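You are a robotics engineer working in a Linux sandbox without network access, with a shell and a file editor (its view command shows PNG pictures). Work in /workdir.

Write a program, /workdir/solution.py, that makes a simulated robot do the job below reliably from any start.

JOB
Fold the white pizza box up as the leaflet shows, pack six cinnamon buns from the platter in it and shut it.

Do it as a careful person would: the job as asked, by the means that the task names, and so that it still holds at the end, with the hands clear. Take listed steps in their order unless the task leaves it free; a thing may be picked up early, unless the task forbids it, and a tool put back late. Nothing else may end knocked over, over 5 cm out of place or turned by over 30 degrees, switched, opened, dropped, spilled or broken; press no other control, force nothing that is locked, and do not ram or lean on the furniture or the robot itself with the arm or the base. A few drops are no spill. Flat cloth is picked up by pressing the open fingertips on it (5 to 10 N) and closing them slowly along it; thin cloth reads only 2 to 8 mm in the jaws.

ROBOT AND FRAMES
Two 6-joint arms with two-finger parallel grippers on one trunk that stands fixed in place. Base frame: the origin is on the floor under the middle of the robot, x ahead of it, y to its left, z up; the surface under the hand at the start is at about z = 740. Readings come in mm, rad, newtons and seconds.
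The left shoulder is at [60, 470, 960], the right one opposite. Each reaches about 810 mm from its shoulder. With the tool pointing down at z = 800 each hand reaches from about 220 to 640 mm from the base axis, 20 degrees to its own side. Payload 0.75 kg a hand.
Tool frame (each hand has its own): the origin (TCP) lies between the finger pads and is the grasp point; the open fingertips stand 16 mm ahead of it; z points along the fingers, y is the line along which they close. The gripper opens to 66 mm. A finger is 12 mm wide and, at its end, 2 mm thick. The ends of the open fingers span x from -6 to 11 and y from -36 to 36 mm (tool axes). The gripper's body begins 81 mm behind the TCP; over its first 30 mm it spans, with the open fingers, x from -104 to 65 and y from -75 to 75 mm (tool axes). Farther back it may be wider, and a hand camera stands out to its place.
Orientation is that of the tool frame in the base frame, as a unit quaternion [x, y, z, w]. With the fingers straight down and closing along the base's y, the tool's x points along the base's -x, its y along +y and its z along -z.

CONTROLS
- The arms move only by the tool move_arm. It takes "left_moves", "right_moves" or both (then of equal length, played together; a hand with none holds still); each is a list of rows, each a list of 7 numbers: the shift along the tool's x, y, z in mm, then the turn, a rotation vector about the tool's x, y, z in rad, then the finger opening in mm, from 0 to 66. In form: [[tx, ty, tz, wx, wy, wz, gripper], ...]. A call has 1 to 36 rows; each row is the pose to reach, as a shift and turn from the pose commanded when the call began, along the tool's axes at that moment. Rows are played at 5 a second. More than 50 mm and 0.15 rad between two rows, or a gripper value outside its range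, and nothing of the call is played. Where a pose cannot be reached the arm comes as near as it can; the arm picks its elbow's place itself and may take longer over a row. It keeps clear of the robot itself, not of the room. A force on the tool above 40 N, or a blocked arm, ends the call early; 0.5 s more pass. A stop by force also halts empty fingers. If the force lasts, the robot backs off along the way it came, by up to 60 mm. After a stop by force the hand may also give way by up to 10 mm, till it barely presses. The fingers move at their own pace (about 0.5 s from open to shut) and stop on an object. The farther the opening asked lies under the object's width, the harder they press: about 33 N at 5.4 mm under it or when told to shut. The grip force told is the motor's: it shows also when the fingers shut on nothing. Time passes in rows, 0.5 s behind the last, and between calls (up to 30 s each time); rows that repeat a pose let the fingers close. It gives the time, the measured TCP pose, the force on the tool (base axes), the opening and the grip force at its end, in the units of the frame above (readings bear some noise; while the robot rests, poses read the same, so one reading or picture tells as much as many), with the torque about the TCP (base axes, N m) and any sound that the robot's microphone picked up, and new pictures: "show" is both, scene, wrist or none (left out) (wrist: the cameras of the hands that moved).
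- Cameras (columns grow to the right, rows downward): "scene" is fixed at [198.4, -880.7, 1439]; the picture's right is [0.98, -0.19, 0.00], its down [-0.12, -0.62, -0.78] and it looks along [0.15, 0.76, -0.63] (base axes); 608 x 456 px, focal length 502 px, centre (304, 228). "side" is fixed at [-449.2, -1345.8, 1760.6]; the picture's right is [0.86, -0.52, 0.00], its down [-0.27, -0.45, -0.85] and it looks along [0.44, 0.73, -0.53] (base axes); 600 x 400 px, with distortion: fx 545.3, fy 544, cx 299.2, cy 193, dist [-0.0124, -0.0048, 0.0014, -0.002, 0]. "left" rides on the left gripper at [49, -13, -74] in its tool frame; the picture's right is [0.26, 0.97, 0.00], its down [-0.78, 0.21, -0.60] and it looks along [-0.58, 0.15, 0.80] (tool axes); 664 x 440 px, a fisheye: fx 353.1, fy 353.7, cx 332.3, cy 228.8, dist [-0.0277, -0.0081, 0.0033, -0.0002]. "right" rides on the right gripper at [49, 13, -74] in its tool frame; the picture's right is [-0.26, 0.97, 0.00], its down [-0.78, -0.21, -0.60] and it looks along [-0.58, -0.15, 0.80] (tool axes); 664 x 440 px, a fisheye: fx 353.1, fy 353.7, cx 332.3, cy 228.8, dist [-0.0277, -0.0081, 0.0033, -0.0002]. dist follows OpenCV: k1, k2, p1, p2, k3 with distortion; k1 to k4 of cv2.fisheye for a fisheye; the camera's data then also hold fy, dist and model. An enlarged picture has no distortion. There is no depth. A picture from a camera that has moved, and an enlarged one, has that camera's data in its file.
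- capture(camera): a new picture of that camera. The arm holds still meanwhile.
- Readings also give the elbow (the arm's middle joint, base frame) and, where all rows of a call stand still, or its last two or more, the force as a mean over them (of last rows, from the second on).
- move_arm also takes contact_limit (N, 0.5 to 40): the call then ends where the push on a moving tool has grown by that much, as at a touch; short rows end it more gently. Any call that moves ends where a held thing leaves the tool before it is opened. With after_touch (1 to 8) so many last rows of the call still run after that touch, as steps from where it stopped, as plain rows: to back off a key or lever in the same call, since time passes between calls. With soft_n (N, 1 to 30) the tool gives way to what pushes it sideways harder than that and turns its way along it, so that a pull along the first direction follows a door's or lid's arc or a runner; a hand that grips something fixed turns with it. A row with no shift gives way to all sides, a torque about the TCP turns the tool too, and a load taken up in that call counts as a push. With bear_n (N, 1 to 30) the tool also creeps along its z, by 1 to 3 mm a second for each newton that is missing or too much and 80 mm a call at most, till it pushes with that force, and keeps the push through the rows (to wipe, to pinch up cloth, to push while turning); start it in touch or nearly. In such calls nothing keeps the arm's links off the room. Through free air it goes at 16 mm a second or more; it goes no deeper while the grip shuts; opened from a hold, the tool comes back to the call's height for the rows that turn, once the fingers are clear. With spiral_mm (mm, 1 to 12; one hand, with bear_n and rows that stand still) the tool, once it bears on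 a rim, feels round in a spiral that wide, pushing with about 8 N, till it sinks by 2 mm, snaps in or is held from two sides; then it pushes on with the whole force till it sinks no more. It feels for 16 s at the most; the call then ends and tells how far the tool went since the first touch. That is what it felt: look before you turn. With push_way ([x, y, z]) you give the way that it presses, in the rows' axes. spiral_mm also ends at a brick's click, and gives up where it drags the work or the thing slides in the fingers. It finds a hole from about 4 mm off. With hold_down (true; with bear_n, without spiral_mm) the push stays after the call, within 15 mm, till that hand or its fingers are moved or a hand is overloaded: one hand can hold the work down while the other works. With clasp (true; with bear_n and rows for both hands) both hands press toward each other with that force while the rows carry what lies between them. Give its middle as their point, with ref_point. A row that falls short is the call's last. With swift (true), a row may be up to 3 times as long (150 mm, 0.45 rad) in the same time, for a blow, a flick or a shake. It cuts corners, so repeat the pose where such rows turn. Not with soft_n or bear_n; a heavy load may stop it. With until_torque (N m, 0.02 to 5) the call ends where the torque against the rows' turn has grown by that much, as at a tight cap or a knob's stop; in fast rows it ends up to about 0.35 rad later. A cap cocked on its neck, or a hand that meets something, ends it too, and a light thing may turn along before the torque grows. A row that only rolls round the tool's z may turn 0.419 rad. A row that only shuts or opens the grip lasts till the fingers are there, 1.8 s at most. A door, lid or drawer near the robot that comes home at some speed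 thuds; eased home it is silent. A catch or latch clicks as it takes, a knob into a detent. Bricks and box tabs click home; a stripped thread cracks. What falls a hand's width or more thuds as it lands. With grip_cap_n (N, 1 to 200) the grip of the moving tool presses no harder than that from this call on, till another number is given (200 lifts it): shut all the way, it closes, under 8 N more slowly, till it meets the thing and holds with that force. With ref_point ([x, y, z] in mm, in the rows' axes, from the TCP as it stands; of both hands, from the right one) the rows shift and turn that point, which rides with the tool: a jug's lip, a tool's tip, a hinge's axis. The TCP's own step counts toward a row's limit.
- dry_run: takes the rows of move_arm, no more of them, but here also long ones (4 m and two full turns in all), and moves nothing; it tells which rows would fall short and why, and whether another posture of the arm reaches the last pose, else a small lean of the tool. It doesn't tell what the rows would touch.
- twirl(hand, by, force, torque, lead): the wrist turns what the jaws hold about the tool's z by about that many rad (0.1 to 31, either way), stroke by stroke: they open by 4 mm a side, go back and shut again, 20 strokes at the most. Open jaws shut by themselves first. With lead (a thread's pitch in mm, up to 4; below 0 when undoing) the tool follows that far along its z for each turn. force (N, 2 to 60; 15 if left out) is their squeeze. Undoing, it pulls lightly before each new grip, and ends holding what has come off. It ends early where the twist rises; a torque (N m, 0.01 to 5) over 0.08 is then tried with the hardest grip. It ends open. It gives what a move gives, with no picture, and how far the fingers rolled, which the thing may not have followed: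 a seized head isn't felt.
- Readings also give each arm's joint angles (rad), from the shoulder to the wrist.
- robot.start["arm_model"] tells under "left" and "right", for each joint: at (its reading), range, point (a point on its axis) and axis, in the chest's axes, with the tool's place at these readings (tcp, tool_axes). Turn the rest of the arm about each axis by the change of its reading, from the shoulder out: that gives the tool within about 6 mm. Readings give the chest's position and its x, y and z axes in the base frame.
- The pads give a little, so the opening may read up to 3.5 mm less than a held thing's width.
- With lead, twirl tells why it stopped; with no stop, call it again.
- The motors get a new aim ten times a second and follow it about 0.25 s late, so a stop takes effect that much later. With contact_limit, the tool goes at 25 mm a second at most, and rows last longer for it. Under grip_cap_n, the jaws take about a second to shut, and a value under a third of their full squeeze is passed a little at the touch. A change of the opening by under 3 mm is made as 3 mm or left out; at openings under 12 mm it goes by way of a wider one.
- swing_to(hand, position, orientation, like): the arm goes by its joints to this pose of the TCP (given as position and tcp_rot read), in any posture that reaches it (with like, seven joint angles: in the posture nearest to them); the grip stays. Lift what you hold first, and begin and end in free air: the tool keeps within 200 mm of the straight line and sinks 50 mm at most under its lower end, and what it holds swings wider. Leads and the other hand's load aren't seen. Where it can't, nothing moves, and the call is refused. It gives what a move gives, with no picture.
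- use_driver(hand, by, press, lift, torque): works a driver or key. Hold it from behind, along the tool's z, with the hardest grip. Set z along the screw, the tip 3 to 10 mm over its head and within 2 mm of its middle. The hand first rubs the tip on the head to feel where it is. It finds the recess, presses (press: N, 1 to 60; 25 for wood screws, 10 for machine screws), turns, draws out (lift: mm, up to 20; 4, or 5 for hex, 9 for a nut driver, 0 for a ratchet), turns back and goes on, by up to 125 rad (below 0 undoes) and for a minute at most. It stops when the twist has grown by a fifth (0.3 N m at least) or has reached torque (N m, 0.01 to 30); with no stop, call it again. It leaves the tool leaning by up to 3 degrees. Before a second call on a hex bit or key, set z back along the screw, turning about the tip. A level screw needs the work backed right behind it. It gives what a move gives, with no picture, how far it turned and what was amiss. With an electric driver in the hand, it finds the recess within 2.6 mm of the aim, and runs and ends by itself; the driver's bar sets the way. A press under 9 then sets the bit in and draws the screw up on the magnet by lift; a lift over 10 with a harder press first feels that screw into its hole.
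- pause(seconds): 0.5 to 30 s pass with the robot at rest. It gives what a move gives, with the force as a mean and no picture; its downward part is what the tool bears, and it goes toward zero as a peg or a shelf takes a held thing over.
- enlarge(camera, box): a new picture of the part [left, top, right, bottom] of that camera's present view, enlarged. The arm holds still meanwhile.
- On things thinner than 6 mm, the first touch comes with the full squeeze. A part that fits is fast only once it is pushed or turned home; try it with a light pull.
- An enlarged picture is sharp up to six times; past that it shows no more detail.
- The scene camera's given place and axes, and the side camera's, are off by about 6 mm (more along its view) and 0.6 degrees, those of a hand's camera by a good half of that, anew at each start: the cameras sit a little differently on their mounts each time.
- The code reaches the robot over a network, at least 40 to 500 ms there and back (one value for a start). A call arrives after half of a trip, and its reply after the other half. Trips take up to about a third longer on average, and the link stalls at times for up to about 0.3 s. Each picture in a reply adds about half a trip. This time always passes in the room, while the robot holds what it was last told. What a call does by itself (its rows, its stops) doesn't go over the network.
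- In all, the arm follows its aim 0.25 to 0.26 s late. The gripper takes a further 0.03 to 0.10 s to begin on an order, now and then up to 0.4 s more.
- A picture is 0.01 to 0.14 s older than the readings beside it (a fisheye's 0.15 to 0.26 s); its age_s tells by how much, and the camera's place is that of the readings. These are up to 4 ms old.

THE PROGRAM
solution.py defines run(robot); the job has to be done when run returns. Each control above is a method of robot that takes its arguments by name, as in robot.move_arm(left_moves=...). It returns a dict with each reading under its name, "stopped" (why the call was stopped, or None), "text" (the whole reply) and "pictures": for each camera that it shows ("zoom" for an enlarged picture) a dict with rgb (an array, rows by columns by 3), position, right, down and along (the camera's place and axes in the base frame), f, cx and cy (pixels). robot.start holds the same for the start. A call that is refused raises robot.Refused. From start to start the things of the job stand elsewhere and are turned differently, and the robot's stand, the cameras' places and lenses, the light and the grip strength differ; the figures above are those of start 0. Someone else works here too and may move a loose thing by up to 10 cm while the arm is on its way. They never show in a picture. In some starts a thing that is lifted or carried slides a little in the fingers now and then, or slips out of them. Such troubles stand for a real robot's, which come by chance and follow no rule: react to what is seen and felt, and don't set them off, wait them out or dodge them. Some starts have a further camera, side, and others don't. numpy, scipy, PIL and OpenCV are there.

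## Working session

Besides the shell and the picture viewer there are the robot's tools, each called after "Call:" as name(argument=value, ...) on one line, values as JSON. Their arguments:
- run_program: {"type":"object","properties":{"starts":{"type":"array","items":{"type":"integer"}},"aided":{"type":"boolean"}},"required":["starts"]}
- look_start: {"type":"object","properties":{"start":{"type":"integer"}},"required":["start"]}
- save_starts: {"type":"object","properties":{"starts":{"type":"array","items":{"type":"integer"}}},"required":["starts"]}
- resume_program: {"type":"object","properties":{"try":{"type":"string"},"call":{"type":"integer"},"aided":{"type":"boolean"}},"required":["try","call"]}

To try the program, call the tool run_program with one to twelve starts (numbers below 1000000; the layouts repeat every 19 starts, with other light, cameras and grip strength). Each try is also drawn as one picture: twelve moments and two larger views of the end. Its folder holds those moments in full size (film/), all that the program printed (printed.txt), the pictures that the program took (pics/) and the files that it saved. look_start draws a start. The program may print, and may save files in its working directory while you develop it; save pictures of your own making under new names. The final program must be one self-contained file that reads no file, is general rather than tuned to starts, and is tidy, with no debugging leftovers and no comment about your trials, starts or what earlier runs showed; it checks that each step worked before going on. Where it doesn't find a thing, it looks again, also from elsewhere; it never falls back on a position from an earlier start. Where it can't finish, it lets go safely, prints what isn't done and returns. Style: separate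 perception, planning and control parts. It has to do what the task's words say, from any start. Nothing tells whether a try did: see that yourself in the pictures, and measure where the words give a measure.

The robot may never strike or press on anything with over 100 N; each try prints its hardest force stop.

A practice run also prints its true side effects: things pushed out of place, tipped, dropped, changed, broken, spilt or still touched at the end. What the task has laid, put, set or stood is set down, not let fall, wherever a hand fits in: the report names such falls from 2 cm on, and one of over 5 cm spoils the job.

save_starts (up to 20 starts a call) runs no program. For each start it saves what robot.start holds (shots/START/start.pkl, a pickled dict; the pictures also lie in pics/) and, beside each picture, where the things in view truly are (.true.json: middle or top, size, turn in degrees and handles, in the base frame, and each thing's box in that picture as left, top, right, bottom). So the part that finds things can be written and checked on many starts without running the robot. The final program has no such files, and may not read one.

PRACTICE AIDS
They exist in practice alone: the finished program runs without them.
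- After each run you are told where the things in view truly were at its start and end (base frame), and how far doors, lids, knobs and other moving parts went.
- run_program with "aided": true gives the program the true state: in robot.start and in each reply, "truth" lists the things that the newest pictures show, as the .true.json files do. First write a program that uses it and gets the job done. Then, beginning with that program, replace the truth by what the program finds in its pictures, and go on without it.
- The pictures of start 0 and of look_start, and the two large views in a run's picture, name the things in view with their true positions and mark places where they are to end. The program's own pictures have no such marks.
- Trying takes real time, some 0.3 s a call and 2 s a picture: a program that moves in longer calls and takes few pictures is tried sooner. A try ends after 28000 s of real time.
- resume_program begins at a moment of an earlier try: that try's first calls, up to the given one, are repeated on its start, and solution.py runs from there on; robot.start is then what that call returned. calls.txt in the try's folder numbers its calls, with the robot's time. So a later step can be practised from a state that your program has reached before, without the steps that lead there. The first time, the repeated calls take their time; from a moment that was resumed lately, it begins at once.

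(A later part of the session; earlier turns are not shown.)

```bash
cd /workdir; cat src/a_geometry.py src/c_planning.py
```

```text
"""Fold a pizza box, pack six buns in it and shut it.

The file has four parts: geometry and models, perception, control, and the plan of the job.
Lengths are in mm, forces in N and angles in degrees, except for the arms' joints (rad).
"""
import contextlib
import itertools
import re

import cv2
import numpy as np
from scipy.ndimage import gaussian_filter, map_coordinates
from scipy.optimize import least_squares
from scipy.spatial.transform import Rotation


class Failed(Exception):
    """A step could not be done."""


# ======================================================================================
# Geometry and models
# ======================================================================================

TABLE = 740.0
DOWN = np.diag([-1.0, 1.0, -1.0])       # fingers down, closing along y
TIP_X, TIP_Z = 3.8, 16.0                # middle of the fingertips in the tool frame
OPEN = 66.0
PLATTER, PLATTER_TOP = np.array([260.0, 170.0]), TABLE + 10
BUN_RADIUS, BUN_HEIGHT = 25.0, 24.0


def sin(degrees):
    return np.sin(np.radians(degrees))


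def cos(degrees):
    return np.cos(np.radians(degrees))


def unit(vector):
    vector = np.asarray(vector, float)
    return vector / (np.linalg.norm(vector, axis=-1, keepdims=True) + 1e-12)


def rot_x(degrees):
    c, s = cos(degrees), sin(degrees)
    return np.array([[1, 0, 0], [0, c, -s], [0, s, c]])


def rot_y(degrees):
    c, s = cos(degrees), sin(degrees)
    return np.array([[c, 0, s], [0, 1, 0], [-s, 0, c]])


def rot_z(degrees):
    c, s = cos(degrees), sin(degrees)
    return np.array([[c, -s, 0], [s, c, 0], [0, 0, 1]])


def pose(position, rotation=np.eye(3)):
    frame = np.eye(4)
    frame[:3, :3], frame[:3, 3] = rotation, position
    return frame


def on_table(x, y, yaw):
    return pose([x, y, TABLE], rot_z(yaw))


def carry(frame, points):
    return np.asarray(points, float) @ frame[:3, :3].T + frame[:3, 3]


def from_twist(twist):
    return pose(twist[:3], Rotation.from_rotvec(twist[3:]).as_matrix())


def twist_between(start, end):
    """Shift and rotation vector that lead from one pose to another, in the first one's axes."""
    step = np.linalg.inv(start) @ end
    return np.r_[step[:3, 3], Rotation.from_matrix(step[:3, :3]).as_rotvec()]


def poses_between(start, end, step, turn):
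    twist = twist_between(start, end)
    count = max(1, int(np.ceil(max(np.linalg.norm(twist[:3]) / step, np.linalg.norm(twist[3:]) / turn))))
    return [start @ from_twist(twist * k / count) for k in range(1, count + 1)]


def tool_pose(frame, point, rotation, finger=0.0):
    """Tool pose that puts the fingertip at tool y = `finger` on a point of a frame."""
    return frame @ pose(np.asarray(point, float) - rotation @ [TIP_X, finger, TIP_Z], rotation)


class Kinematics:
    """One arm's six joints: waist, shoulder, elbow, forearm roll, wrist pitch and wrist roll."""

    UPPER, FORE, HAND = np.array([59.55, 0, 300.0]), 300.0, 199.8
    LOW = np.array([-3.0, -1.8, 0.45, -3.0, 0.0, -3.0])
    HIGH = np.array([3.0, 1.2, 3.05, 3.0, 2.15, 3.0])

    def __init__(self, side):
        self.shoulder = np.array([60.0, 470.0 if side == "left" else -470.0, 960.0])

    def chain(self, joints):
        """The tool's pose, the joints' axes and a point on each."""
        links = ([0, 0, 0], [0, 0, 0], self.UPPER, [0, 0, self.FORE], [0, 0, 0], [0, 0, 0])
        rotation, point, axes, points = np.eye(3), self.shoulder, [], []
        for angle, link, axis in zip(np.degrees(joints), links, (2, 1, 1, 2, 1, 2)):
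            point = point + rotation @ link
            rotation = rotation @ (rot_z if axis == 2 else rot_y)(angle)
            axes.append(rotation[:, axis])
            points.append(point)
        return pose(point + self.HAND * rotation[:, 2], rotation), np.array(axes), np.array(points)

    def forward(self, joints):
        return self.chain(joints)[0]

    def inverse(self, tool):
        """Joint angles for a tool pose; beyond its reach the arm is taken as stretched."""
        wrist = tool[:3, 3] - self.HAND * tool[:3, 2] - self.shoulder
        upper, crank = np.linalg.norm(self.UPPER), np.arctan2(self.UPPER[0], self.UPPER[2])
        bend = np.arccos(np.clip((wrist @ wrist - upper ** 2 - self.FORE ** 2) / (2 * upper * self.FORE), -1, 1))
        waist = np.arctan2(wrist[1], wrist[0])
        shoulder = (np.arctan2(np.hypot(*wrist[:2]), wrist[2]) - crank
                    - np.arctan2(self.FORE * np.sin(bend), upper + self.FORE * np.cos(bend)))
        rest = (rot_z(np.degrees(waist)) @ rot_y(np.degrees(shoulder + bend + crank))).T @ tool[:3, :3]
        return np.array([waist, shoulder, bend + crank, np.arctan2(rest[1, 2], rest[0, 2]),
                         np.arccos(np.clip(rest[2, 2], -1, 1)), np.arctan2(rest[2, 1], -rest[2, 0])])

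    def reaches(self, tool):
        joints = self.inverse(tool)
        return bool(np.all(joints > self.LOW) and np.all(joints < self.HIGH))

    def gravity(self, joints):
        """Torque of the arm's own weight on each joint (N m)."""
        tool, axes, points = self.chain(joints)
        masses = ((0.8, (points[1] + points[2]) / 2, 2), (0.7, (points[2] + points[4]) / 2, 3),
                  (0.9, 0.65 * points[4] + 0.35 * tool[:3, 3], 5))
        torque = np.zeros(6)
        for mass, middle, borne_by in masses:
            arms = (middle - points[:borne_by]) / 1000
            torque[:borne_by] -= 9.81 * mass * (arms[:, 1] * axes[:borne_by, 0] - arms[:, 0] * axes[:borne_by, 1])
        return torque


# The blank lies in the box frame: origin under the middle of the base, u across, v toward the
# front wall. "Right" is the side with u < 0.
CARD = 2.8
HALF_WIDTH, HALF_DEPTH, WALL = 101.5, 86.5, 53.5
LID_HINGE, LID_HALF_WIDTH, LID_DEPTH = -140.5, 97.5, 162.0


class Panel:
    """A convex piece of the blank. Its hinge passes through `hinge`, square to `outward`."""

    SPACING = 6.0

    def __init__(self, name, parent, hinge, outward, corners, creases, holes=()):
        self.name, self.parent = name, parent
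        self.hinge, self.outward = np.array([*hinge, CARD / 2]), np.array([*outward, 0.0])
        corners = np.array(corners, float)
        sides = self.sides_of(corners)
        self.corners = np.array([[*c, z] for c in corners for z in (0, CARD)])
        self.planes = np.array([[0, 0, 1, -CARD], [0, 0, -1, 0]] + [[*n, 0, -n @ a] for a, _, n in sides])
        self.white = np.array([True, True] + [k in creases for k in range(len(sides))])
        edges = [(*side, z, False) for side in sides for z in (0, CARD)]
        edges += [(a, b, -n, CARD, True) for hole in holes for a, b, n in self.sides_of(np.array(hole, float))]
        points, tangents, normals, in_hole = [], [], [], []
        for a, b, normal, z, hole in edges:
            count = int(np.linalg.norm(b - a) / self.SPACING)
            for share in (np.arange(count) + 1) / (count + 1):
                points.append([*(a + share * (b - a)), z])
                tangents.append([*unit(b - a), 0])
                normals.append([*normal, 0])
                in_hole.append(hole)
        self.points, self.tangents, self.normals, self.in_hole = map(np.array, (points, tangents, normals, in_hole))

    @staticmethod
    def sides_of(corners):
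        sides = []
        for a, b in zip(corners, np.roll(corners, -1, 0)):
            normal = unit([b[1] - a[1], a[0] - b[0]])
            sides.append((a, b, normal * np.sign(normal @ (a - corners.mean(0)))))
        return sides

    def bent(self, angle):
        axes = np.stack([self.outward, np.cross([0, 0, 1], self.outward), [0, 0, 1]], 1)
        rotation = axes @ rot_y(-angle) @ axes.T
        return pose(self.hinge - rotation @ self.hinge, rotation)


def blank_panels():
    def strip(name, parent, near, far, near_half, far_half, creases):
        corners = [(-near_half, near), (near_half, near), (far_half, far), (-far_half, far)]
        return Panel(name, parent, (0, near), (0, np.sign(far - near)), corners, creases)

    slots = [[(s * 37.7, 78), (s * 74.7, 78), (s * 74.7, 82.8), (s * 37.7, 82.8)] for s in (-1, 1)]
    base = [(s * HALF_WIDTH, t * HALF_DEPTH) for s, t in ((-1, -1), (1, -1), (1, 1), (-1, 1))]
    panels = [Panel("base", None, (0, 0), (1, 0), base, range(4), slots),
              strip("front wall", "base", HALF_DEPTH, 140, 102.8, 102.8, (0, 2)),
              strip("wall top", "front wall", 140, 147, 99, 99, (0, 2)),
              strip("inner wall", "wall top", 147, 197.5, 98.8, 96.0, (0,)),
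              strip("back wall", "base", -HALF_DEPTH, LID_HINGE, 101.6, 101.6, (0, 2)),
              strip("lid", "back wall", LID_HINGE, LID_HINGE - LID_DEPTH, LID_HALF_WIDTH, LID_HALF_WIDTH, range(4)),
              strip("lid flap", "lid", LID_HINGE - LID_DEPTH, -347.5, 93.3, 81, (0,))]
    side = [(HALF_WIDTH, -83.6), (HALF_WIDTH, 83.6), (155.0, 83.6), (155.0, -83.6)]
    ear = [(105.4, 83.6), (153.1, 83.6), (153.1, 123.0), (143.1, 143.2), (105.4, 143.2)]
    wing = [(LID_HALF_WIDTH, -146), (LID_HALF_WIDTH, -296.5), (142.7, -278.2), (142.7, -194.8), (133.1, -176.8),
            (124.1, -163.3), (115.0, -153.4), (106.7, -147.6)]
    tab = [(38.3, 197.5), (74.8, 197.5), (71.5, 200.6), (41.2, 200.6)]
    for hand, s in (("right", -1), ("left", 1)):
        panels += [Panel(f"{hand} side", "base", (s * HALF_WIDTH, 0), (s, 0), np.multiply(side, (s, 1)), (0, 1, 3)),
                   Panel(f"{hand} lid wing", "lid", (s * LID_HALF_WIDTH, 0), (s, 0), np.multiply(wing, (s, 1)), (0,)),
                   Panel(f"{hand} tab", "inner wall", (0, 197.5), (0, 1), np.multiply(tab, (s, 1)), (0,))]
        panels += [Panel(f"{hand} {end} ear", f"{hand} side", (0, t * 83.6), (0, t), np.multiply(ear, (s, t)), (0,))
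                   for end, t in (("front", 1), ("back", -1))]
    return {panel.name: panel for panel in panels}


PANELS = blank_panels()
HINGES = [name for name in PANELS if name != "base" and not name.endswith("tab")]


def hanging_on(names):
    """The named panels and all that hang on them."""
    found = []
    for name, panel in PANELS.items():
        if name in names or panel.parent in found:
            found.append(name)
    return found


class Box:
    """Where the box stands and how far each of its creases is bent."""

    def __init__(self, x, y, yaw, angles=None):
        self.x, self.y, self.yaw = x, y, yaw
        self.angles = dict(angles or dict.fromkeys(HINGES, 0.0))

    @property
    def frame(self):
        return on_table(self.x, self.y, self.yaw)

    def moved(self, x, y, yaw):
        return Box(x, y, yaw, self.angles)

    def bent(self, angles):
        return Box(self.x, self.y, self.yaw, {**self.angles, **angles})

    def panel_frames(self):
        frames = {None: self.frame}
        for name, panel in PANELS.items():
            frames[name] = frames[panel.parent] @ panel.bent(self.angles.get(name, 0.0))
        return frames

    def corners(self, names=PANELS):
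        frames = self.panel_frames()
        return np.concatenate([carry(frames[name], PANELS[name].corners) for name in names])

    def first_hits(self, origin, rays):
        """For each ray: the distance to the card, and whether it meets a white face there."""
        frames = self.panel_frames()
        nearest, white = np.full(len(rays), np.inf), np.zeros(len(rays), bool)
        for name, panel in PANELS.items():
            planes = panel.planes @ np.linalg.inv(frames[name])
            slope = rays @ planes[:, :3].T
            crossing = -(planes @ [*origin, 1]) / np.where(abs(slope) < 1e-9, 1e-9, slope)
            entries = np.where(slope < 0, crossing, -np.inf)
            entry, leaving = entries.max(1), np.where(slope >= 0, crossing, np.inf).min(1)
            hit = (entry < leaving) & (entry > 0) & (entry < nearest)
            nearest[hit], white[hit] = entry[hit], panel.white[entries.argmax(1)[hit]]
        return nearest, white

    def footprint(self, grid, margin=0.0):
        """Mask of the cells of a table grid that lie under the card."""
        mask = np.zeros(grid.shape, np.uint8)
        for name in PANELS:
            cells = np.round(grid.cells(self.corners([name])) * 16).astype(np.int32)
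            cv2.fillConvexPoly(mask, cv2.convexHull(cells), 1, shift=4)
        return cv2.distanceTransform(1 - mask, cv2.DIST_L2, 3) * grid.step <= margin


class Grid:
    """Square cells over a part of the table; columns run along x and rows along y."""

    def __init__(self, x_range, y_range, step):
        self.origin, self.step = np.array([x_range[0], y_range[0]], float), step
        self.xy = np.stack(np.meshgrid(np.arange(*x_range, step), np.arange(*y_range, step)), -1)
        self.shape = self.xy.shape[:2]

    def cells(self, points):
        return (np.asarray(points)[..., :2] - self.origin) / self.step

    def points(self, height):
        return np.dstack([self.xy, np.full(self.shape, height)])


# ======================================================================================
# Planning
# ======================================================================================

ACROSS = rot_z(90) @ DOWN               # fingers down, closing along x
CLEAR = 110.0                           # fingertips this far above the card pass over the walls


def view_pose(arm, target, rotation, height, ahead=16):
    """Tool pose whose camera is `height` over the table and has the target `ahead` degrees off the fingers' line."""
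    ray = rotation @ [-sin(ahead), 0, cos(ahead)]
    camera = np.array([*target[:2], TABLE]) + ray * height / ray[2]
    tool = pose(camera - rotation @ arm.mount[:3, 3], rotation)
    tool[0, 3] = np.clip(tool[0, 3], 285, 450)
    for _ in range(40):
        if not arm.kinematics.reaches(tool):
            tool[:2, 3] += 10 * unit(arm.kinematics.shoulder[:2] - tool[:2, 3])
    return tool


def calibration_views(arm, box):
    """Poses that show the blank from many directions, so that each joint's offset tells."""
    views = {"right": ((0, 0, 0, 360, 14), (-25, -15, -15, 290, 12), (0, 0, -15, 260, 14), (45, 25, 0, 300, 14),
                       (90, 0, -22, 300, 20), (90, 0, 0, 330, 20), (90, 0, 0, 230, 25)),
             "left": ((-90, 0, 0, 380, 30), (-120, -10, -10, 330, 25), (-90, 0, -20, 330, 20),
                      (-50, 0, -15, 330, 22), (-30, -25, -10, 280, 20), (0, -35, 0, 330, 12))}[arm.side]
    target = carry(box.frame, [0, 60 if arm.side == "left" else 0, 0])
    return [view_pose(arm, target, rot_z(yaw) @ rot_x(side) @ rot_y(lean) @ DOWN, height, ahead)
            for yaw, side, lean, height, ahead in views]


def tips_at(first, second, roll=0.0):
    """Tool pose and opening that put the two fingertips on two points, the tool's y pointing toward +v."""
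    first, second = np.array(first, float), np.array(second, float)
    across = unit(second - first) * np.sign(second[1] - first[1])
    along = unit([0, 0, -1] + across * across[2])
    rotation = np.stack([np.cross(across, along), across, along], 1) @ rot_y(roll)
    return tool_pose(np.eye(4), (first + second) / 2, rotation), np.linalg.norm(second - first)


def raised(tool, height):
    return pose([0, 0, height]) @ tool


class Crease:
    """A crease that is worked with one fingertip on the card beside it and the other on the flap's edge.

    Card springs back, so a flap is raised in several goes and at last folded over to `overfold`
    and, if `pressed`, pressed down there.
    """

    def __init__(self, name, middle, inward, length, goal, overfold=None, pressed=False, flip=False, panels=(),
                 insets=(7, 14), tilt=54):
        self.name, self.length, self.goal, self.overfold, self.pressed = name, length, goal, overfold, pressed
        self.frame, self.panels = pose([*middle, CARD], rot_z(inward)), [name, *panels]
        self.insets, self.tilt = insets, tilt
        self.rotation, self.inner_finger = rot_z(-90 if flip else 90) @ DOWN, 0.5 if flip else -0.5

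    def angle(self, box):
        return box.angles[self.name] + (box.angles["wall top"] if self.name == "inner wall" else 0)

    def overhang(self, box):
        """How far beyond the crease the flap reaches."""
        return -carry(np.linalg.inv(box.frame @ self.frame), box.corners(self.panels))[:, 0].min()

    def hand(self, inset, tilt, gap, height=0.0):
        return tool_pose(self.frame, [inset, 0, height], rot_y(tilt) @ self.rotation, self.inner_finger * gap)

    def tilt_of(self, tool):
        inward = self.frame[:3, :3].T @ tool[:3, 1] * self.inner_finger
        return np.degrees(np.arctan2(-inward[2], inward[0]))

    def key_poses(self):
        return [self.hand(7, 0, OPEN), self.hand(7, self.tilt, 55), self.hand(self.length - 5, 40, 30)]


SIDES = [Crease("left side", (HALF_WIDTH, 0), 180, WALL, 82, 148, pressed=True, flip=True),
         Crease("right side", (-HALF_WIDTH, 0), 0, WALL, 82, 148, pressed=True)]
ROLL = Crease("inner wall", (-16, 147), -90, 50.5, 84, 160, insets=(2, 2))
FRONT_WALL = Crease("front wall", (-16, HALF_DEPTH), -90, 61, 13, panels=["wall top", "inner wall"], tilt=45)
LID_FLAPS = [Crease("lid flap", (-16, LID_HINGE - LID_DEPTH), 90, 45, 85, 165, flip=True),
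             Crease("left lid wing", (LID_HALF_WIDTH, -236), 180, 45.2, 75, 160, flip=True),
             Crease("right lid wing", (-LID_HALF_WIDTH, -236), 0, 45.2, 75, 160)]


class Ear:
    """An ear is swept inward by one fingertip, which circles the other one as that presses on the base."""

    PIVOT = (15, -43)
    SWEEP = [(-23, 10), (-10, 17), (0, 20), (14, 19), (25, 8), (30, -8), (33, -22), (32, -34)]
    RETURN = [(32, -34), (33, -28), (33, -21), (32, -14), (31, -7), (30, 0), (28, 7), (26, 14)]

    def __init__(self, hand, end):
        self.name, self.signs = f"{hand} {end} ear", (1 if hand == "left" else -1, 1 if end == "front" else -1)
        self.middle = np.array([70 * self.signs[0], 75 * self.signs[1], 0])

    def hand(self, tip):
        """Tool pose and opening with the sweeping fingertip so far inside the side and beyond the ear's crease."""
        def point(inside, beyond, height):
            return self.signs[0] * (HALF_WIDTH - inside), self.signs[1] * (83.7 + beyond), CARD + height

        return tips_at(point(*self.PIVOT, 0), point(*tip, 0.06 * np.linalg.norm(np.subtract(tip, self.PIVOT))))

    def path(self):
        sweep = [tip for a, b in zip(self.SWEEP, self.SWEEP[1:]) for tip in np.linspace(a, b, 4)[1:]]
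        return [self.hand(tip) for tip in sweep + self.RETURN]

    def key_poses(self):
        return [self.hand(tip)[0] for tip in self.SWEEP[::2] + self.SWEEP[-1:]]


class RollOver:
    """The left hand's way of standing the front wall up and rolling the inner wall down over the ears."""

    ACROSS_AT, LEANS = -5.0, (38.0, 55.0)
    HOLD = tool_pose(np.eye(4), [-15, -25, CARD], rot_x(30) @ DOWN, -5)
    LOCKED = {name: 90.0 for name in ("front wall", "wall top", "inner wall", "left side", "right side",
                                      "left front ear", "right front ear")}

    @classmethod
    def hand(cls, outer, inner):
        """Tool pose and opening for the fingertips' (v, height) outside and inside the wall."""
        lean = np.degrees(np.arctan2(inner[1] - outer[1], outer[0] - inner[0]))
        return tips_at([cls.ACROSS_AT, *inner], [cls.ACROSS_AT, *outer], np.interp(lean, (5, 35), (-25, 0)))

    @classmethod
    def behind_wall(cls, angle, radius):
        outer = np.array([HALF_DEPTH + radius * cos(angle) + CARD / 2, CARD / 2 + radius * sin(angle)])
        lean = np.interp(angle, (15, 50), cls.LEANS)
        return cls.hand(outer, outer + OPEN * np.array([-cos(lean), sin(lean)]))

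    @classmethod
    def approach(cls):
        return cls.behind_wall(7, 62)[0]

    @classmethod
    def raising(cls):
        return [cls.behind_wall(8, 54)] + [cls.behind_wall(angle, 47 - angle / 18) for angle in range(10, 91, 16)]

    @classmethod
    def rolling(cls):
        outside = HALF_DEPTH + CARD / 2
        tips = [(42, 51, 85), (41, 51, 74), (40, 51, 64), (37, 52, 54), (34, 54, 45), (30, 59, 36), (26, 65, 30),
                (25, 71, 27), (25, 77, 26)]
        return [cls.hand((outside, height), inner) for height, *inner in tips]

    @classmethod
    def key_poses(cls):
        return [cls.approach(), cls.rolling()[-1][0]]


def handle(side):
    """Tool pose, in the box frame, that holds a standing side between the fingers."""
    return tool_pose(np.eye(4), [HALF_WIDTH if side == "left side" else -HALF_WIDTH, 0, 24], ACROSS)


DRAG = tool_pose(np.eye(4), [0, -40, CARD], ACROSS)


class Room:
    """Tells how much space the box and the hands have at any place on the table."""

    STAND_FOOT, STAND_TOP, ARM_REACH = 125.0, 182.0, 590.0       # the robot's stand ends at these x
    HAND = np.array([(x, y, -81) for x in (-104, -20, 65) for y in (-75, 0, 75)]
                    + [(x, y, -200) for x in (-40, 40) for y in (-40, 40)] + [(4, -45, 0), (4, 45, 0)])

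    def __init__(self, standing, platter):
        self.standing, self.to_standing = standing, self.distances(standing)
        self.set_platter(platter)

    def set_platter(self, platter):
        self.platter, self.to_anything = platter, self.distances(self.standing | platter_mask(WORK_AREA, platter))

    @staticmethod
    def distances(mask):
        outside, inside = (cv2.distanceTransform(np.uint8(m), cv2.DIST_L2, 5) for m in (~mask, mask))
        return np.minimum(outside - inside, 100) * WORK_AREA.step

    def margins(self, places, box, hands):
        """The least clearance of the card and of the (arm, pose in the box frame) pairs at each (x, y, yaw)."""
        places = np.atleast_2d(places)

        def placed(points):
            flat = (points[:, 0] + 1j * points[:, 1]) * np.exp(1j * np.radians(places[:, 2:]))
            return np.stack([flat.real + places[:, :1], flat.imag + places[:, 1:2]], -1)

        def clearance(points, distances, edge):
            xy = placed(points)
            cells = np.clip(np.round(WORK_AREA.cells(xy)).astype(int), 0, np.subtract(distances.shape[::-1], 1))
            return np.minimum(distances[cells[..., 1], cells[..., 0]], xy[..., 0] - edge).min(1, initial=np.inf)

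        outline = cv2.convexHull(np.float32(box.moved(0, 0, 0).corners()[:, :2]))[:, 0]
        outline = np.concatenate([np.linspace(a, b, int(np.linalg.norm(b - a) / 40) + 1, endpoint=False)
                                  for a, b in zip(outline, np.roll(outline, -1, 0))])
        margins = [clearance(outline, self.to_anything, self.STAND_FOOT)]
        for arm, tool in hands:
            points, wrist = carry(tool, self.HAND), carry(tool, [[0, 0, -Kinematics.HAND]])
            reach = np.linalg.norm(placed(wrist)[:, 0] - arm.kinematics.shoulder[:2], axis=1)
            margins += [clearance(points[points[:, 2] < 45], self.to_anything, self.STAND_FOOT),
                        clearance(points[:9], self.to_standing, self.STAND_TOP),
                        clearance(points[9:], self.to_standing, 0),
                        self.ARM_REACH - np.hypot(reach, TABLE + wrist[0, 2] - arm.kinematics.shoulder[2])]
        return np.min(margins, 0)

    def margin(self, box, hands):
        return self.margins([box.x, box.y, box.yaw], box, hands)[0]

    def best_place(self, box, hands, mover, may_turn, later=()):
        """The roomiest place for the hands' work, and if possible for later work, that the mover can slide the box to."""
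        here = np.array([box.x, box.y, box.yaw])
        yaws = np.r_[box.yaw, np.arange(-16, 17, 4)] if may_turn else [box.yaw]
        places = np.array(list(itertools.product(np.arange(300, 521, 6), np.arange(-300, -60, 8), yaws)), float)
        tightest = np.min([self.margins(here + share * (places - here), box, [mover])
                           for share in (0.15, 0.35, 0.6, 0.8, 1)], 0)
        places = np.vstack([here, places[tightest > min(2, self.margin(box, [mover]) - 2)]])
        margins = self.margins(places, box, hands)
        scores = (np.minimum(margins, 12) + np.minimum(margins, 28) + 0.6 * np.clip(self.margins(places, box, later), -10, 20)
                  - 0.02 * np.linalg.norm((places - here)[:, :2], axis=1) - 0.04 * abs(places[:, 1] + 200)
                  - 0.7 * abs(places[:, 2]))
        return box.moved(*places[scores.argmax()]), scores.max()
```

```bash
cd /workdir; cat src/d_control.py src/e_job.py
```

```text
# ======================================================================================
# Control
# ======================================================================================

class Stopped(Exception):
    """A move ended before its last row."""


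class Arm:
    """Moves one hand to true poses, allowing for joint offsets, sag and friction."""

    SAG = np.array([0, 2.75, 3.1, 12, 9, 0]) / 1000             # rad per N m of the arm's own weight
    FRICTION = np.array([4.2, 0.5, 0, 3, 2, 6]) / 1000          # rad
    LOAD_FRICTION = np.array([0, 1.75, 2.5, 0, 0, 0]) / 1000    # rad per N m
    STIFFNESS = np.array([130, 215, 210, 80, 130, 30.0])        # N m per rad
    LOAD_TRIM = np.array([50, 40, 28, 25, 25, 20]) / 1000       # rad; about 15 N at the fingertips

    carrying = False

    def __init__(self, robot, side):
        self.robot, self.side, self.kinematics = robot, side, Kinematics(side)
        self.reading, self.opening, self.way = robot.start, OPEN, np.zeros(6)
        self.given_mount = np.linalg.inv(self.read_pose) @ given_place(robot.start["pictures"][side])
        self.set_calibration(np.zeros(6), self.given_mount)
        self.rest_here()

    def set_calibration(self, offsets, mount):
        self.offsets, self.mount = offsets, mount

    @property
    def read_pose(self):
        return pose(self.reading[f"{self.side}_position"],
                    Rotation.from_quat(self.reading[f"{self.side}_tcp_rot"]).as_matrix())

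    @property
    def joints(self):
        return self.kinematics.inverse(self.read_pose)

    @property
    def pose(self):
        return self.kinematics.forward(self.joints + self.offsets)

    @property
    def goal(self):
        return self.kinematics.forward(self.aim + self.offsets)

    @property
    def gap(self):
        return self.reading[f"{self.side}_finger_gap"]

    def rest_here(self):
        """Take the present pose as the goal, and reckon the command that holds the free arm there."""
        self.aim, self.trim = self.joints, np.zeros(6)
        self.command = self.command_for(self.pose, np.zeros(3))

    def command_for(self, target, push):
        """The pose to command so that the hand comes to a true pose and pushes there."""
        joints = self.kinematics.inverse(target) - self.offsets
        moved = abs(joints - self.aim) > 0.0006
        self.way, self.aim = np.where(moved, np.sign(joints - self.aim), self.way), np.where(moved, joints, self.aim)
        tool, axes, points = self.kinematics.chain(joints)
        torque = np.cross(axes, (carry(tool, [0, 0, TIP_Z]) - points) / 1000) @ push
        weight = self.kinematics.gravity(joints)
        friction = (self.FRICTION + self.LOAD_FRICTION * abs(weight - torque)) * self.way
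        return self.kinematics.forward(joints - self.SAG * weight + friction + torque / self.STIFFNESS + self.trim)

    def send(self, rows, **options):
        """Play rows and tell how many are done. Card that slides from between the fingers is no reason to stop."""
        self.reading = self.robot.move_arm(**{f"{self.side}_moves": np.array(rows, float).tolist()}, **options)
        why = self.reading["stopped"]
        if not why:
            return len(rows)
        self.aim, self.command = self.joints, self.read_pose
        if self.carrying or "left the tool" not in why:
            raise Stopped(why)
        row = re.search(r"row (\d+)", why)
        return max(1, int(row[1]) - 1 if row else len(rows) - 1)

    def play(self, poses, grips=None, push=(0, 0, 0), **options):
        """Go through true poses, one to a row, pushing with the given force."""
        grips = np.clip(np.broadcast_to(self.opening if grips is None else grips, len(poses)), 0, OPEN)
        steps = [(self.command_for(target, force), grip)
                 for target, grip, force in zip(poses, grips, np.broadcast_to(push, (len(poses), 3)))]
        while steps:
            starts = [self.command] + [command for command, _ in steps]
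            steps = [(step, grip) for start, (command, grip) in zip(starts, steps)
                     for step in poses_between(start, command, 48, 0.145)]
            rows = [[*twist_between(self.command, step), grip] for step, grip in steps[:36]]
            self.command, self.opening = steps[len(rows) - 1]
            steps = steps[self.send(rows, **options):]
        self.aim = self.kinematics.inverse(poses[-1]) - self.offsets

    def move(self, target, grip=None, step=30, turn=0.1, **options):
        self.play(poses_between(self.goal, target, step, turn) + [target], grip, **options)

    def travel(self, target, grip=None, step=44, **options):
        """A long move through free air: the TCP goes straight, while the joints pick the way to turn."""
        start, joints = self.goal, self.kinematics.inverse(target) - self.offsets
        path = [self.kinematics.forward(self.aim + share * (joints - self.aim) + self.offsets)
                for share in np.linspace(0, 1, 21)]
        turn = sum(np.linalg.norm(twist_between(a, b)[3:]) for a, b in zip(path, path[1:]))
        count = int(max(np.linalg.norm(target[:3, 3] - start[:3, 3]) / step, turn / 0.13)) + 1
        poses = [pose(start[:3, 3] + share * (target[:3, 3] - start[:3, 3]),
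                      self.kinematics.forward(self.aim + share * (joints - self.aim) + self.offsets)[:3, :3])
                 for share in np.arange(1, count + 1) / count]
        self.play(poses + [target], grip, **options)
        if np.linalg.norm(self.pose[:3, 3] - target[:3, 3]) > 8:
            self.rest_here()
            self.move(target)

    def grip(self, opening, **options):
        self.opening = opening
        self.send([[0, 0, 0, 0, 0, 0, opening]], **options)

    def error(self):
        twist = twist_between(self.goal, self.pose)
        return max(np.linalg.norm(twist[:3]), 140 * np.linalg.norm(twist[3:]))

    def settle(self, tolerance=0.8, limit=0.006, tries=3):
        """Trim the command until the hand is where it should be."""
        for _ in range(tries):
            if self.error() < tolerance:
                return
            error = self.aim - self.joints
            error[abs(error) < 0.0008] = 0
            self.trim = np.clip(self.trim + error * np.where(np.sign(error) == self.way, 0.9, 0.5), -limit, limit)
            self.way = np.where(error != 0, np.sign(error), self.way)
            self.play([self.goal] * 2)

    def follow(self, poses, grips, tolerance=3):
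        """Go through poses against a load that yields, pushing harder where the hand lags."""
        for target, grip in zip(poses, grips):
            self.play([target], grip)
            self.settle(tolerance, self.LOAD_TRIM, 2)

    def capture(self):
        """A picture of the hand's camera, and the joint readings that go with it."""
        data = self.robot.capture(camera=self.side)["pictures"][self.side]
        return data, self.kinematics.inverse(given_place(data) @ np.linalg.inv(self.given_mount))

    def picture(self, data=None, joints=None):
        if data is None:
            data, joints = self.capture()
        tool = self.kinematics.forward(joints + self.offsets)
        return Picture(data, tool @ self.mount, finger_hulls(tool, self.gap))


PRESS = (0, 0, -16)


def touch_down(arm, tool, opening, tolerance=0.8, **options):
    """Come down from above to a pose on the card and press there."""
    arm.move(raised(tool, 4), opening, step=28, **options)
    arm.settle(tolerance)
    arm.play([raised(tool, 1.5), tool, tool, tool], push=[(0, 0, 0)] * 2 + [PRESS] * 2)


def lift_clear(arm, height=CLEAR):
    """Raise the hand straight up until its fingertips are clear of the box."""
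    arm.move(raised(arm.goal, max(0, TABLE + height + TIP_Z - arm.goal[2, 3])), step=36)
    if arm.error() > 6:
        arm.rest_here()


def drag(arm, frame, shift):
    """Slide the box over the table under the pressing fingertips."""
    start, lag = frame @ DRAG, 7
    arm.travel(raised(start, CLEAR), OPEN)
    arm.move(start)
    arm.play([start] * 2, push=(0, 0, -12))
    arm.move(pose([*(shift + lag * unit(shift)), 0]) @ start, step=10, push=(0, 0, -12))


def slide_by_side(arm, side, frame, goal):
    """Take a standing side between the fingers and slide the box to another place."""
    arm.travel(raised(frame @ handle(side), CLEAR - 24), 56)
    arm.move(frame @ handle(side))
    arm.grip(0, grip_cap_n=18)
    try:
        arm.move(goal @ handle(side), step=14, turn=0.05)
    finally:
        arm.grip(56)


def square_side(arm, side, frame):
    """Stand a side upright between the fingers; its crease's friction then keeps most of that."""
    arm.travel(raised(frame @ handle(side), CLEAR - 24), 56)
    arm.move(frame @ handle(side))
    arm.grip(0, grip_cap_n=12)
    arm.grip(44)


class Pinch:
    """One go at a crease: the hand rocks about the fingertip that presses beside it, and the other lifts the flap."""

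    def __init__(self, arm, frame, crease, box):
        self.arm, self.frame, self.crease = arm, frame, crease
        self.angle, self.overhang = crease.angle(box), crease.overhang(box)
        self.folds_over = self.angle > 50 and crease.overfold is not None
        if self.folds_over:
            self.inset = min(crease.length - 5, 61 - self.overhang)
        else:
            self.inset = min(crease.insets[int(self.angle > 10)], 62 - self.overhang)
        self.tilt = -np.degrees(2.7 / (self.inset + crease.length)) if self.angle < 3 else -2.0
        self.gap = min(OPEN, self.inset + self.overhang + 6)

    def hand(self, tilt, gap):
        return self.frame @ self.crease.hand(self.inset, tilt, gap)

    def rock(self, *stages, squeeze=None, **options):
        """Each stage is (tilt, gap, most degrees to a row). The fingers answer sooner than the arm, so they wait a row."""
        rows = [(self.tilt, self.gap)]
        for tilt, gap, pace in stages:
            count = int(np.ceil(max(1, abs(tilt - rows[-1][0]) / pace, abs(gap - rows[-1][1]) / 5)))
            rows += list(np.linspace(rows[-1], (tilt, gap), count + 1)[1:])
        self.tilt, self.gap = rows[-1]
        grips = [gap for _, gap in rows] if squeeze is None else squeeze
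        self.arm.play([self.hand(*row) for row in rows[1:] + rows[-1:]], grips, PRESS, **options)

    def raise_flap(self):
        span = self.inset + self.overhang
        squeeze = span - 24 if self.angle < 10 else 0
        self.rock((self.tilt, span + 0.5, 1), grip_cap_n=8)
        if self.angle < 10:
            self.arm.grip(squeeze)
            gap = self.arm.gap
            if gap > squeeze + 6:
                self.rock((1, gap, 0.7), (6, gap, 1.2), (16, gap, 2), squeeze=squeeze)
        else:
            self.rock((self.tilt, span - 2.5, 1), (self.tilt, span - 2.5, 1), squeeze=squeeze)
            self.rock((16, self.arm.gap, 3), squeeze=squeeze)
        for tilt in (28, 41, min(self.crease.tilt, 54 if self.angle < 28 else 48)):
            if self.arm.gap < (max(self.gap - 8, squeeze + 4) if squeeze else 5):
                return
            self.rock((tilt, self.arm.gap, 3), squeeze=squeeze)

    def fold_over(self):
        slope, tilt = 180 - self.crease.overfold, 42
        gap = (self.inset * sin(slope) + CARD / 2) / sin(slope + tilt)
        self.rock((20, min(self.gap, self.inset + 12), 6), (tilt, gap, 6), grip_cap_n=25)
        if self.crease.pressed and self.inset > 38:
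            lift = np.array([2, 5, 8, 8, 8, 4, 0])
            self.arm.play([self.frame @ self.crease.hand(self.inset - k * cos(tilt), tilt, gap - k, k * 0.3) for k in lift],
                          gap - lift, np.outer(1 + lift / 11, PRESS))

    def let_go(self):
        self.tilt, self.gap = self.crease.tilt_of(np.linalg.inv(self.frame) @ self.arm.pose), self.arm.gap
        self.rock((max(self.tilt - 8, -1.5), min(OPEN, self.gap + 6), 6), (-1.5, OPEN, 7))

    def run(self):
        touch_down(self.arm, self.hand(self.tilt, self.gap), self.gap)
        with contextlib.suppress(Stopped):
            self.fold_over() if self.folds_over else self.raise_flap()
        self.let_go()


def sweep_ear(arm, frame, ear):
    start, opening = ear.hand(ear.SWEEP[0])
    arm.travel(raised(frame @ start, CLEAR), opening, grip_cap_n=25)
    touch_down(arm, frame @ start, opening, 1.5)
    poses, openings = zip(*ear.path())
    arm.play([frame @ tool for tool in poses], openings, PRESS)


# ======================================================================================
# The job
# ======================================================================================

PARKED = {"left": pose([300, 280, 1040], DOWN), "right": pose([310, -540, 1040], DOWN)}


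class Job:
    def __init__(self, robot):
        self.robot, self.left, self.right = robot, Arm(robot, "left"), Arm(robot, "right")
        self.box, self.frame, self.room = Box(0, 0, 0), None, None

    # ---- Looking

    def park(self, arm):
        lift_clear(arm, 200)
        arm.travel(PARKED[arm.side], OPEN)

    def fixed_pictures(self):
        for camera in ("scene", "side"):
            if camera in self.robot.start["pictures"]:
                yield Picture(self.robot.capture(camera=camera)["pictures"][camera])

    def survey(self):
        """Find the blank, calibrate both arms on it, and map what else stands on the table."""
        self.park(self.left)
        for attempt in range(4):
            pictures = itertools.chain(self.fixed_pictures(), [self.right.picture()])
            self.box = max((find_blank(picture, self.box) for picture in pictures), key=lambda found: found[1])[0]
            shots = {arm: [] for arm in (self.left, self.right)}
            for arm, other in ((self.right, self.left), (self.left, self.right)):
                for view in calibration_views(arm, self.box):
                    arm.travel(view, OPEN)
                    shots[arm].append(arm.capture())
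                self.park(arm)
            if self.calibrate_on(shots):
                pictures = [arm.picture(*shot) for arm in shots for shot in shots[arm]]
                self.room = Room(standing_things(pictures, self.box), self.look_for_platter())
                return
        raise Failed("the flat blank was not found")

    def calibrate_on(self, shots):
        sightings = []
        for arm in shots:
            for data, joints in shots[arm]:
                picture = arm.picture(data, joints)
                covariance = sight_blank(picture, self.box)
                if covariance is not None:
                    sightings.append((arm, joints, np.linalg.inv(self.box.frame) @ picture.place, covariance))
        if any(sum(sighting[0] is arm for sighting in sightings) < 4 for arm in shots):
            return False
        fingers = {arm: sight_fingers([data for data, _ in shots[arm]], arm.given_mount, arm.gap) for arm in shots}
        self.box, misfits = calibrate(list(shots), sightings, fingers, self.box)
        self.frame = self.box.frame
        return misfits.max() < 4

    def look_for_platter(self):
        for x, y in ((300, 130), (380, 130), (320, 240), (330, 30)):
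            self.left.travel(pose([x, y, 1030], DOWN), OPEN)
            platter = find_platter(self.left.picture())
            if platter is not None:
                return platter
        raise Failed("the platter was not found")

    def hover(self, arm, spot=(0, -20, 0), yaw=None, height=290):
        """Bring a hand's camera over a spot of the box."""
        yaw = (90 if arm is self.right else -60) if yaw is None else yaw
        lift_clear(arm)
        arm.travel(view_pose(arm, carry(self.box.frame, spot), rot_z(yaw) @ DOWN, height, 14), OPEN)

    def look(self, arm, worked=()):
        """Bring the box up to date from where the hand is; failing that, search for it from farther off."""
        found = track_box(arm.picture(), self.box, worked)
        spot = self.box.moved(0, 0, 0).corners(worked or ["base"]).mean(0) * [0.7, 0.7, 0]
        for yaw, height in ((None, 300), (0, 360), (40 if arm is self.right else -90, 340)):
            if found is None:
                self.hover(arm, spot, yaw, height)
                picture = arm.picture()
                found = (track_box(picture, self.box, worked, 40, 12)
                         or track_box(picture, find_blank(picture, self.box)[0], worked, 40, 12))
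        if found is None:
            raise Failed("the box was lost from sight")
        self.box, self.frame = found

    # ---- Placing the box

    @contextlib.contextmanager
    def working(self, arm):
        """However a move at the box ends, the hand comes clear of it."""
        with contextlib.suppress(Stopped):
            yield
        lift_clear(arm)

    def make_room(self, hands):
        """Slide the box until the hands' poses are within reach and clear of everything. True if it was moved."""
        later = [(self.right, tool) for hand in ("left", "right") for tool in Ear(hand, "front").key_poses()]
        for attempt in range(5):
            if self.room.margin(self.box, hands) > 5:
                break
            movers = [(None, DRAG)] + [(side, handle(side)) for side in ("left side", "right side")
                                       if self.box.angles[side] > 60
                                       and self.room.margin(self.box, [(self.right, handle(side))]) > -3]
            options = [(*self.room.best_place(self.box, hands, (self.right, tool), bool(side), later), side)
                       for side, tool in movers]
            goal, _, side = max(options, key=lambda option: option[1] + 3 * bool(option[2]))
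            shift = np.array([goal.x - self.box.x, goal.y - self.box.y])
            if np.linalg.norm(shift) < 4 and abs(goal.yaw - self.box.yaw) < 2:
                break
            with self.working(self.right):
                if side:
                    slide_by_side(self.right, side, self.frame, goal.frame)
                else:
                    drag(self.right, self.frame, shift)
            self.box = goal
            self.hover(self.right)
            self.look(self.right)
        if self.room.margin(self.box, hands) < -12:
            raise Failed("there is no room to work on the box")
        return attempt > 0

    # ---- Folding

    def fold(self, crease):
        """Work a crease until its flap stays up."""
        arm, folded_over, hovering = self.right, 0, False
        for _ in range(9):
            if self.make_room([(arm, tool) for tool in crease.key_poses()]) or not hovering:
                arm.travel(self.frame @ crease.hand(7, 0, OPEN, CLEAR), OPEN)
                self.look(arm)
            pinch = Pinch(arm, self.frame, crease, self.box)
            with self.working(arm):
                arm.travel(raised(pinch.hand(pinch.tilt, pinch.gap), 75), pinch.gap)
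                pinch.run()
            self.look(arm, [crease.name])
            folded_over, hovering = folded_over + pinch.folds_over, True
            if crease.angle(self.box) > crease.goal - 3 * max(0, folded_over - 1):
                return
        raise Failed(f"the {crease.name} would not stay up")

    def roomiest_first(self, parts):
        return sorted(parts, key=lambda part: -self.room.margin(self.box, [(self.right, tool) for tool in part.key_poses()]))

    def fold_sides(self):
        for side in self.roomiest_first(SIDES):
            self.fold(side)

    def fold_ears(self, end):
        arm = self.right
        for ear in self.roomiest_first([Ear("right", end), Ear("left", end)]):
            for _ in range(4):
                self.make_room([(arm, tool) for tool in ear.key_poses()])
                self.hover(arm, ear.middle, 0, 230)
                self.look(arm)
                with self.working(arm):
                    sweep_ear(arm, self.frame, ear)
                self.hover(arm, ear.middle, 0, 230)
                self.look(arm, [ear.name])
                if self.box.angles[ear.name] > 72:
                    break
            else:
                raise Failed(f"the {ear.name} would not stay in")
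```

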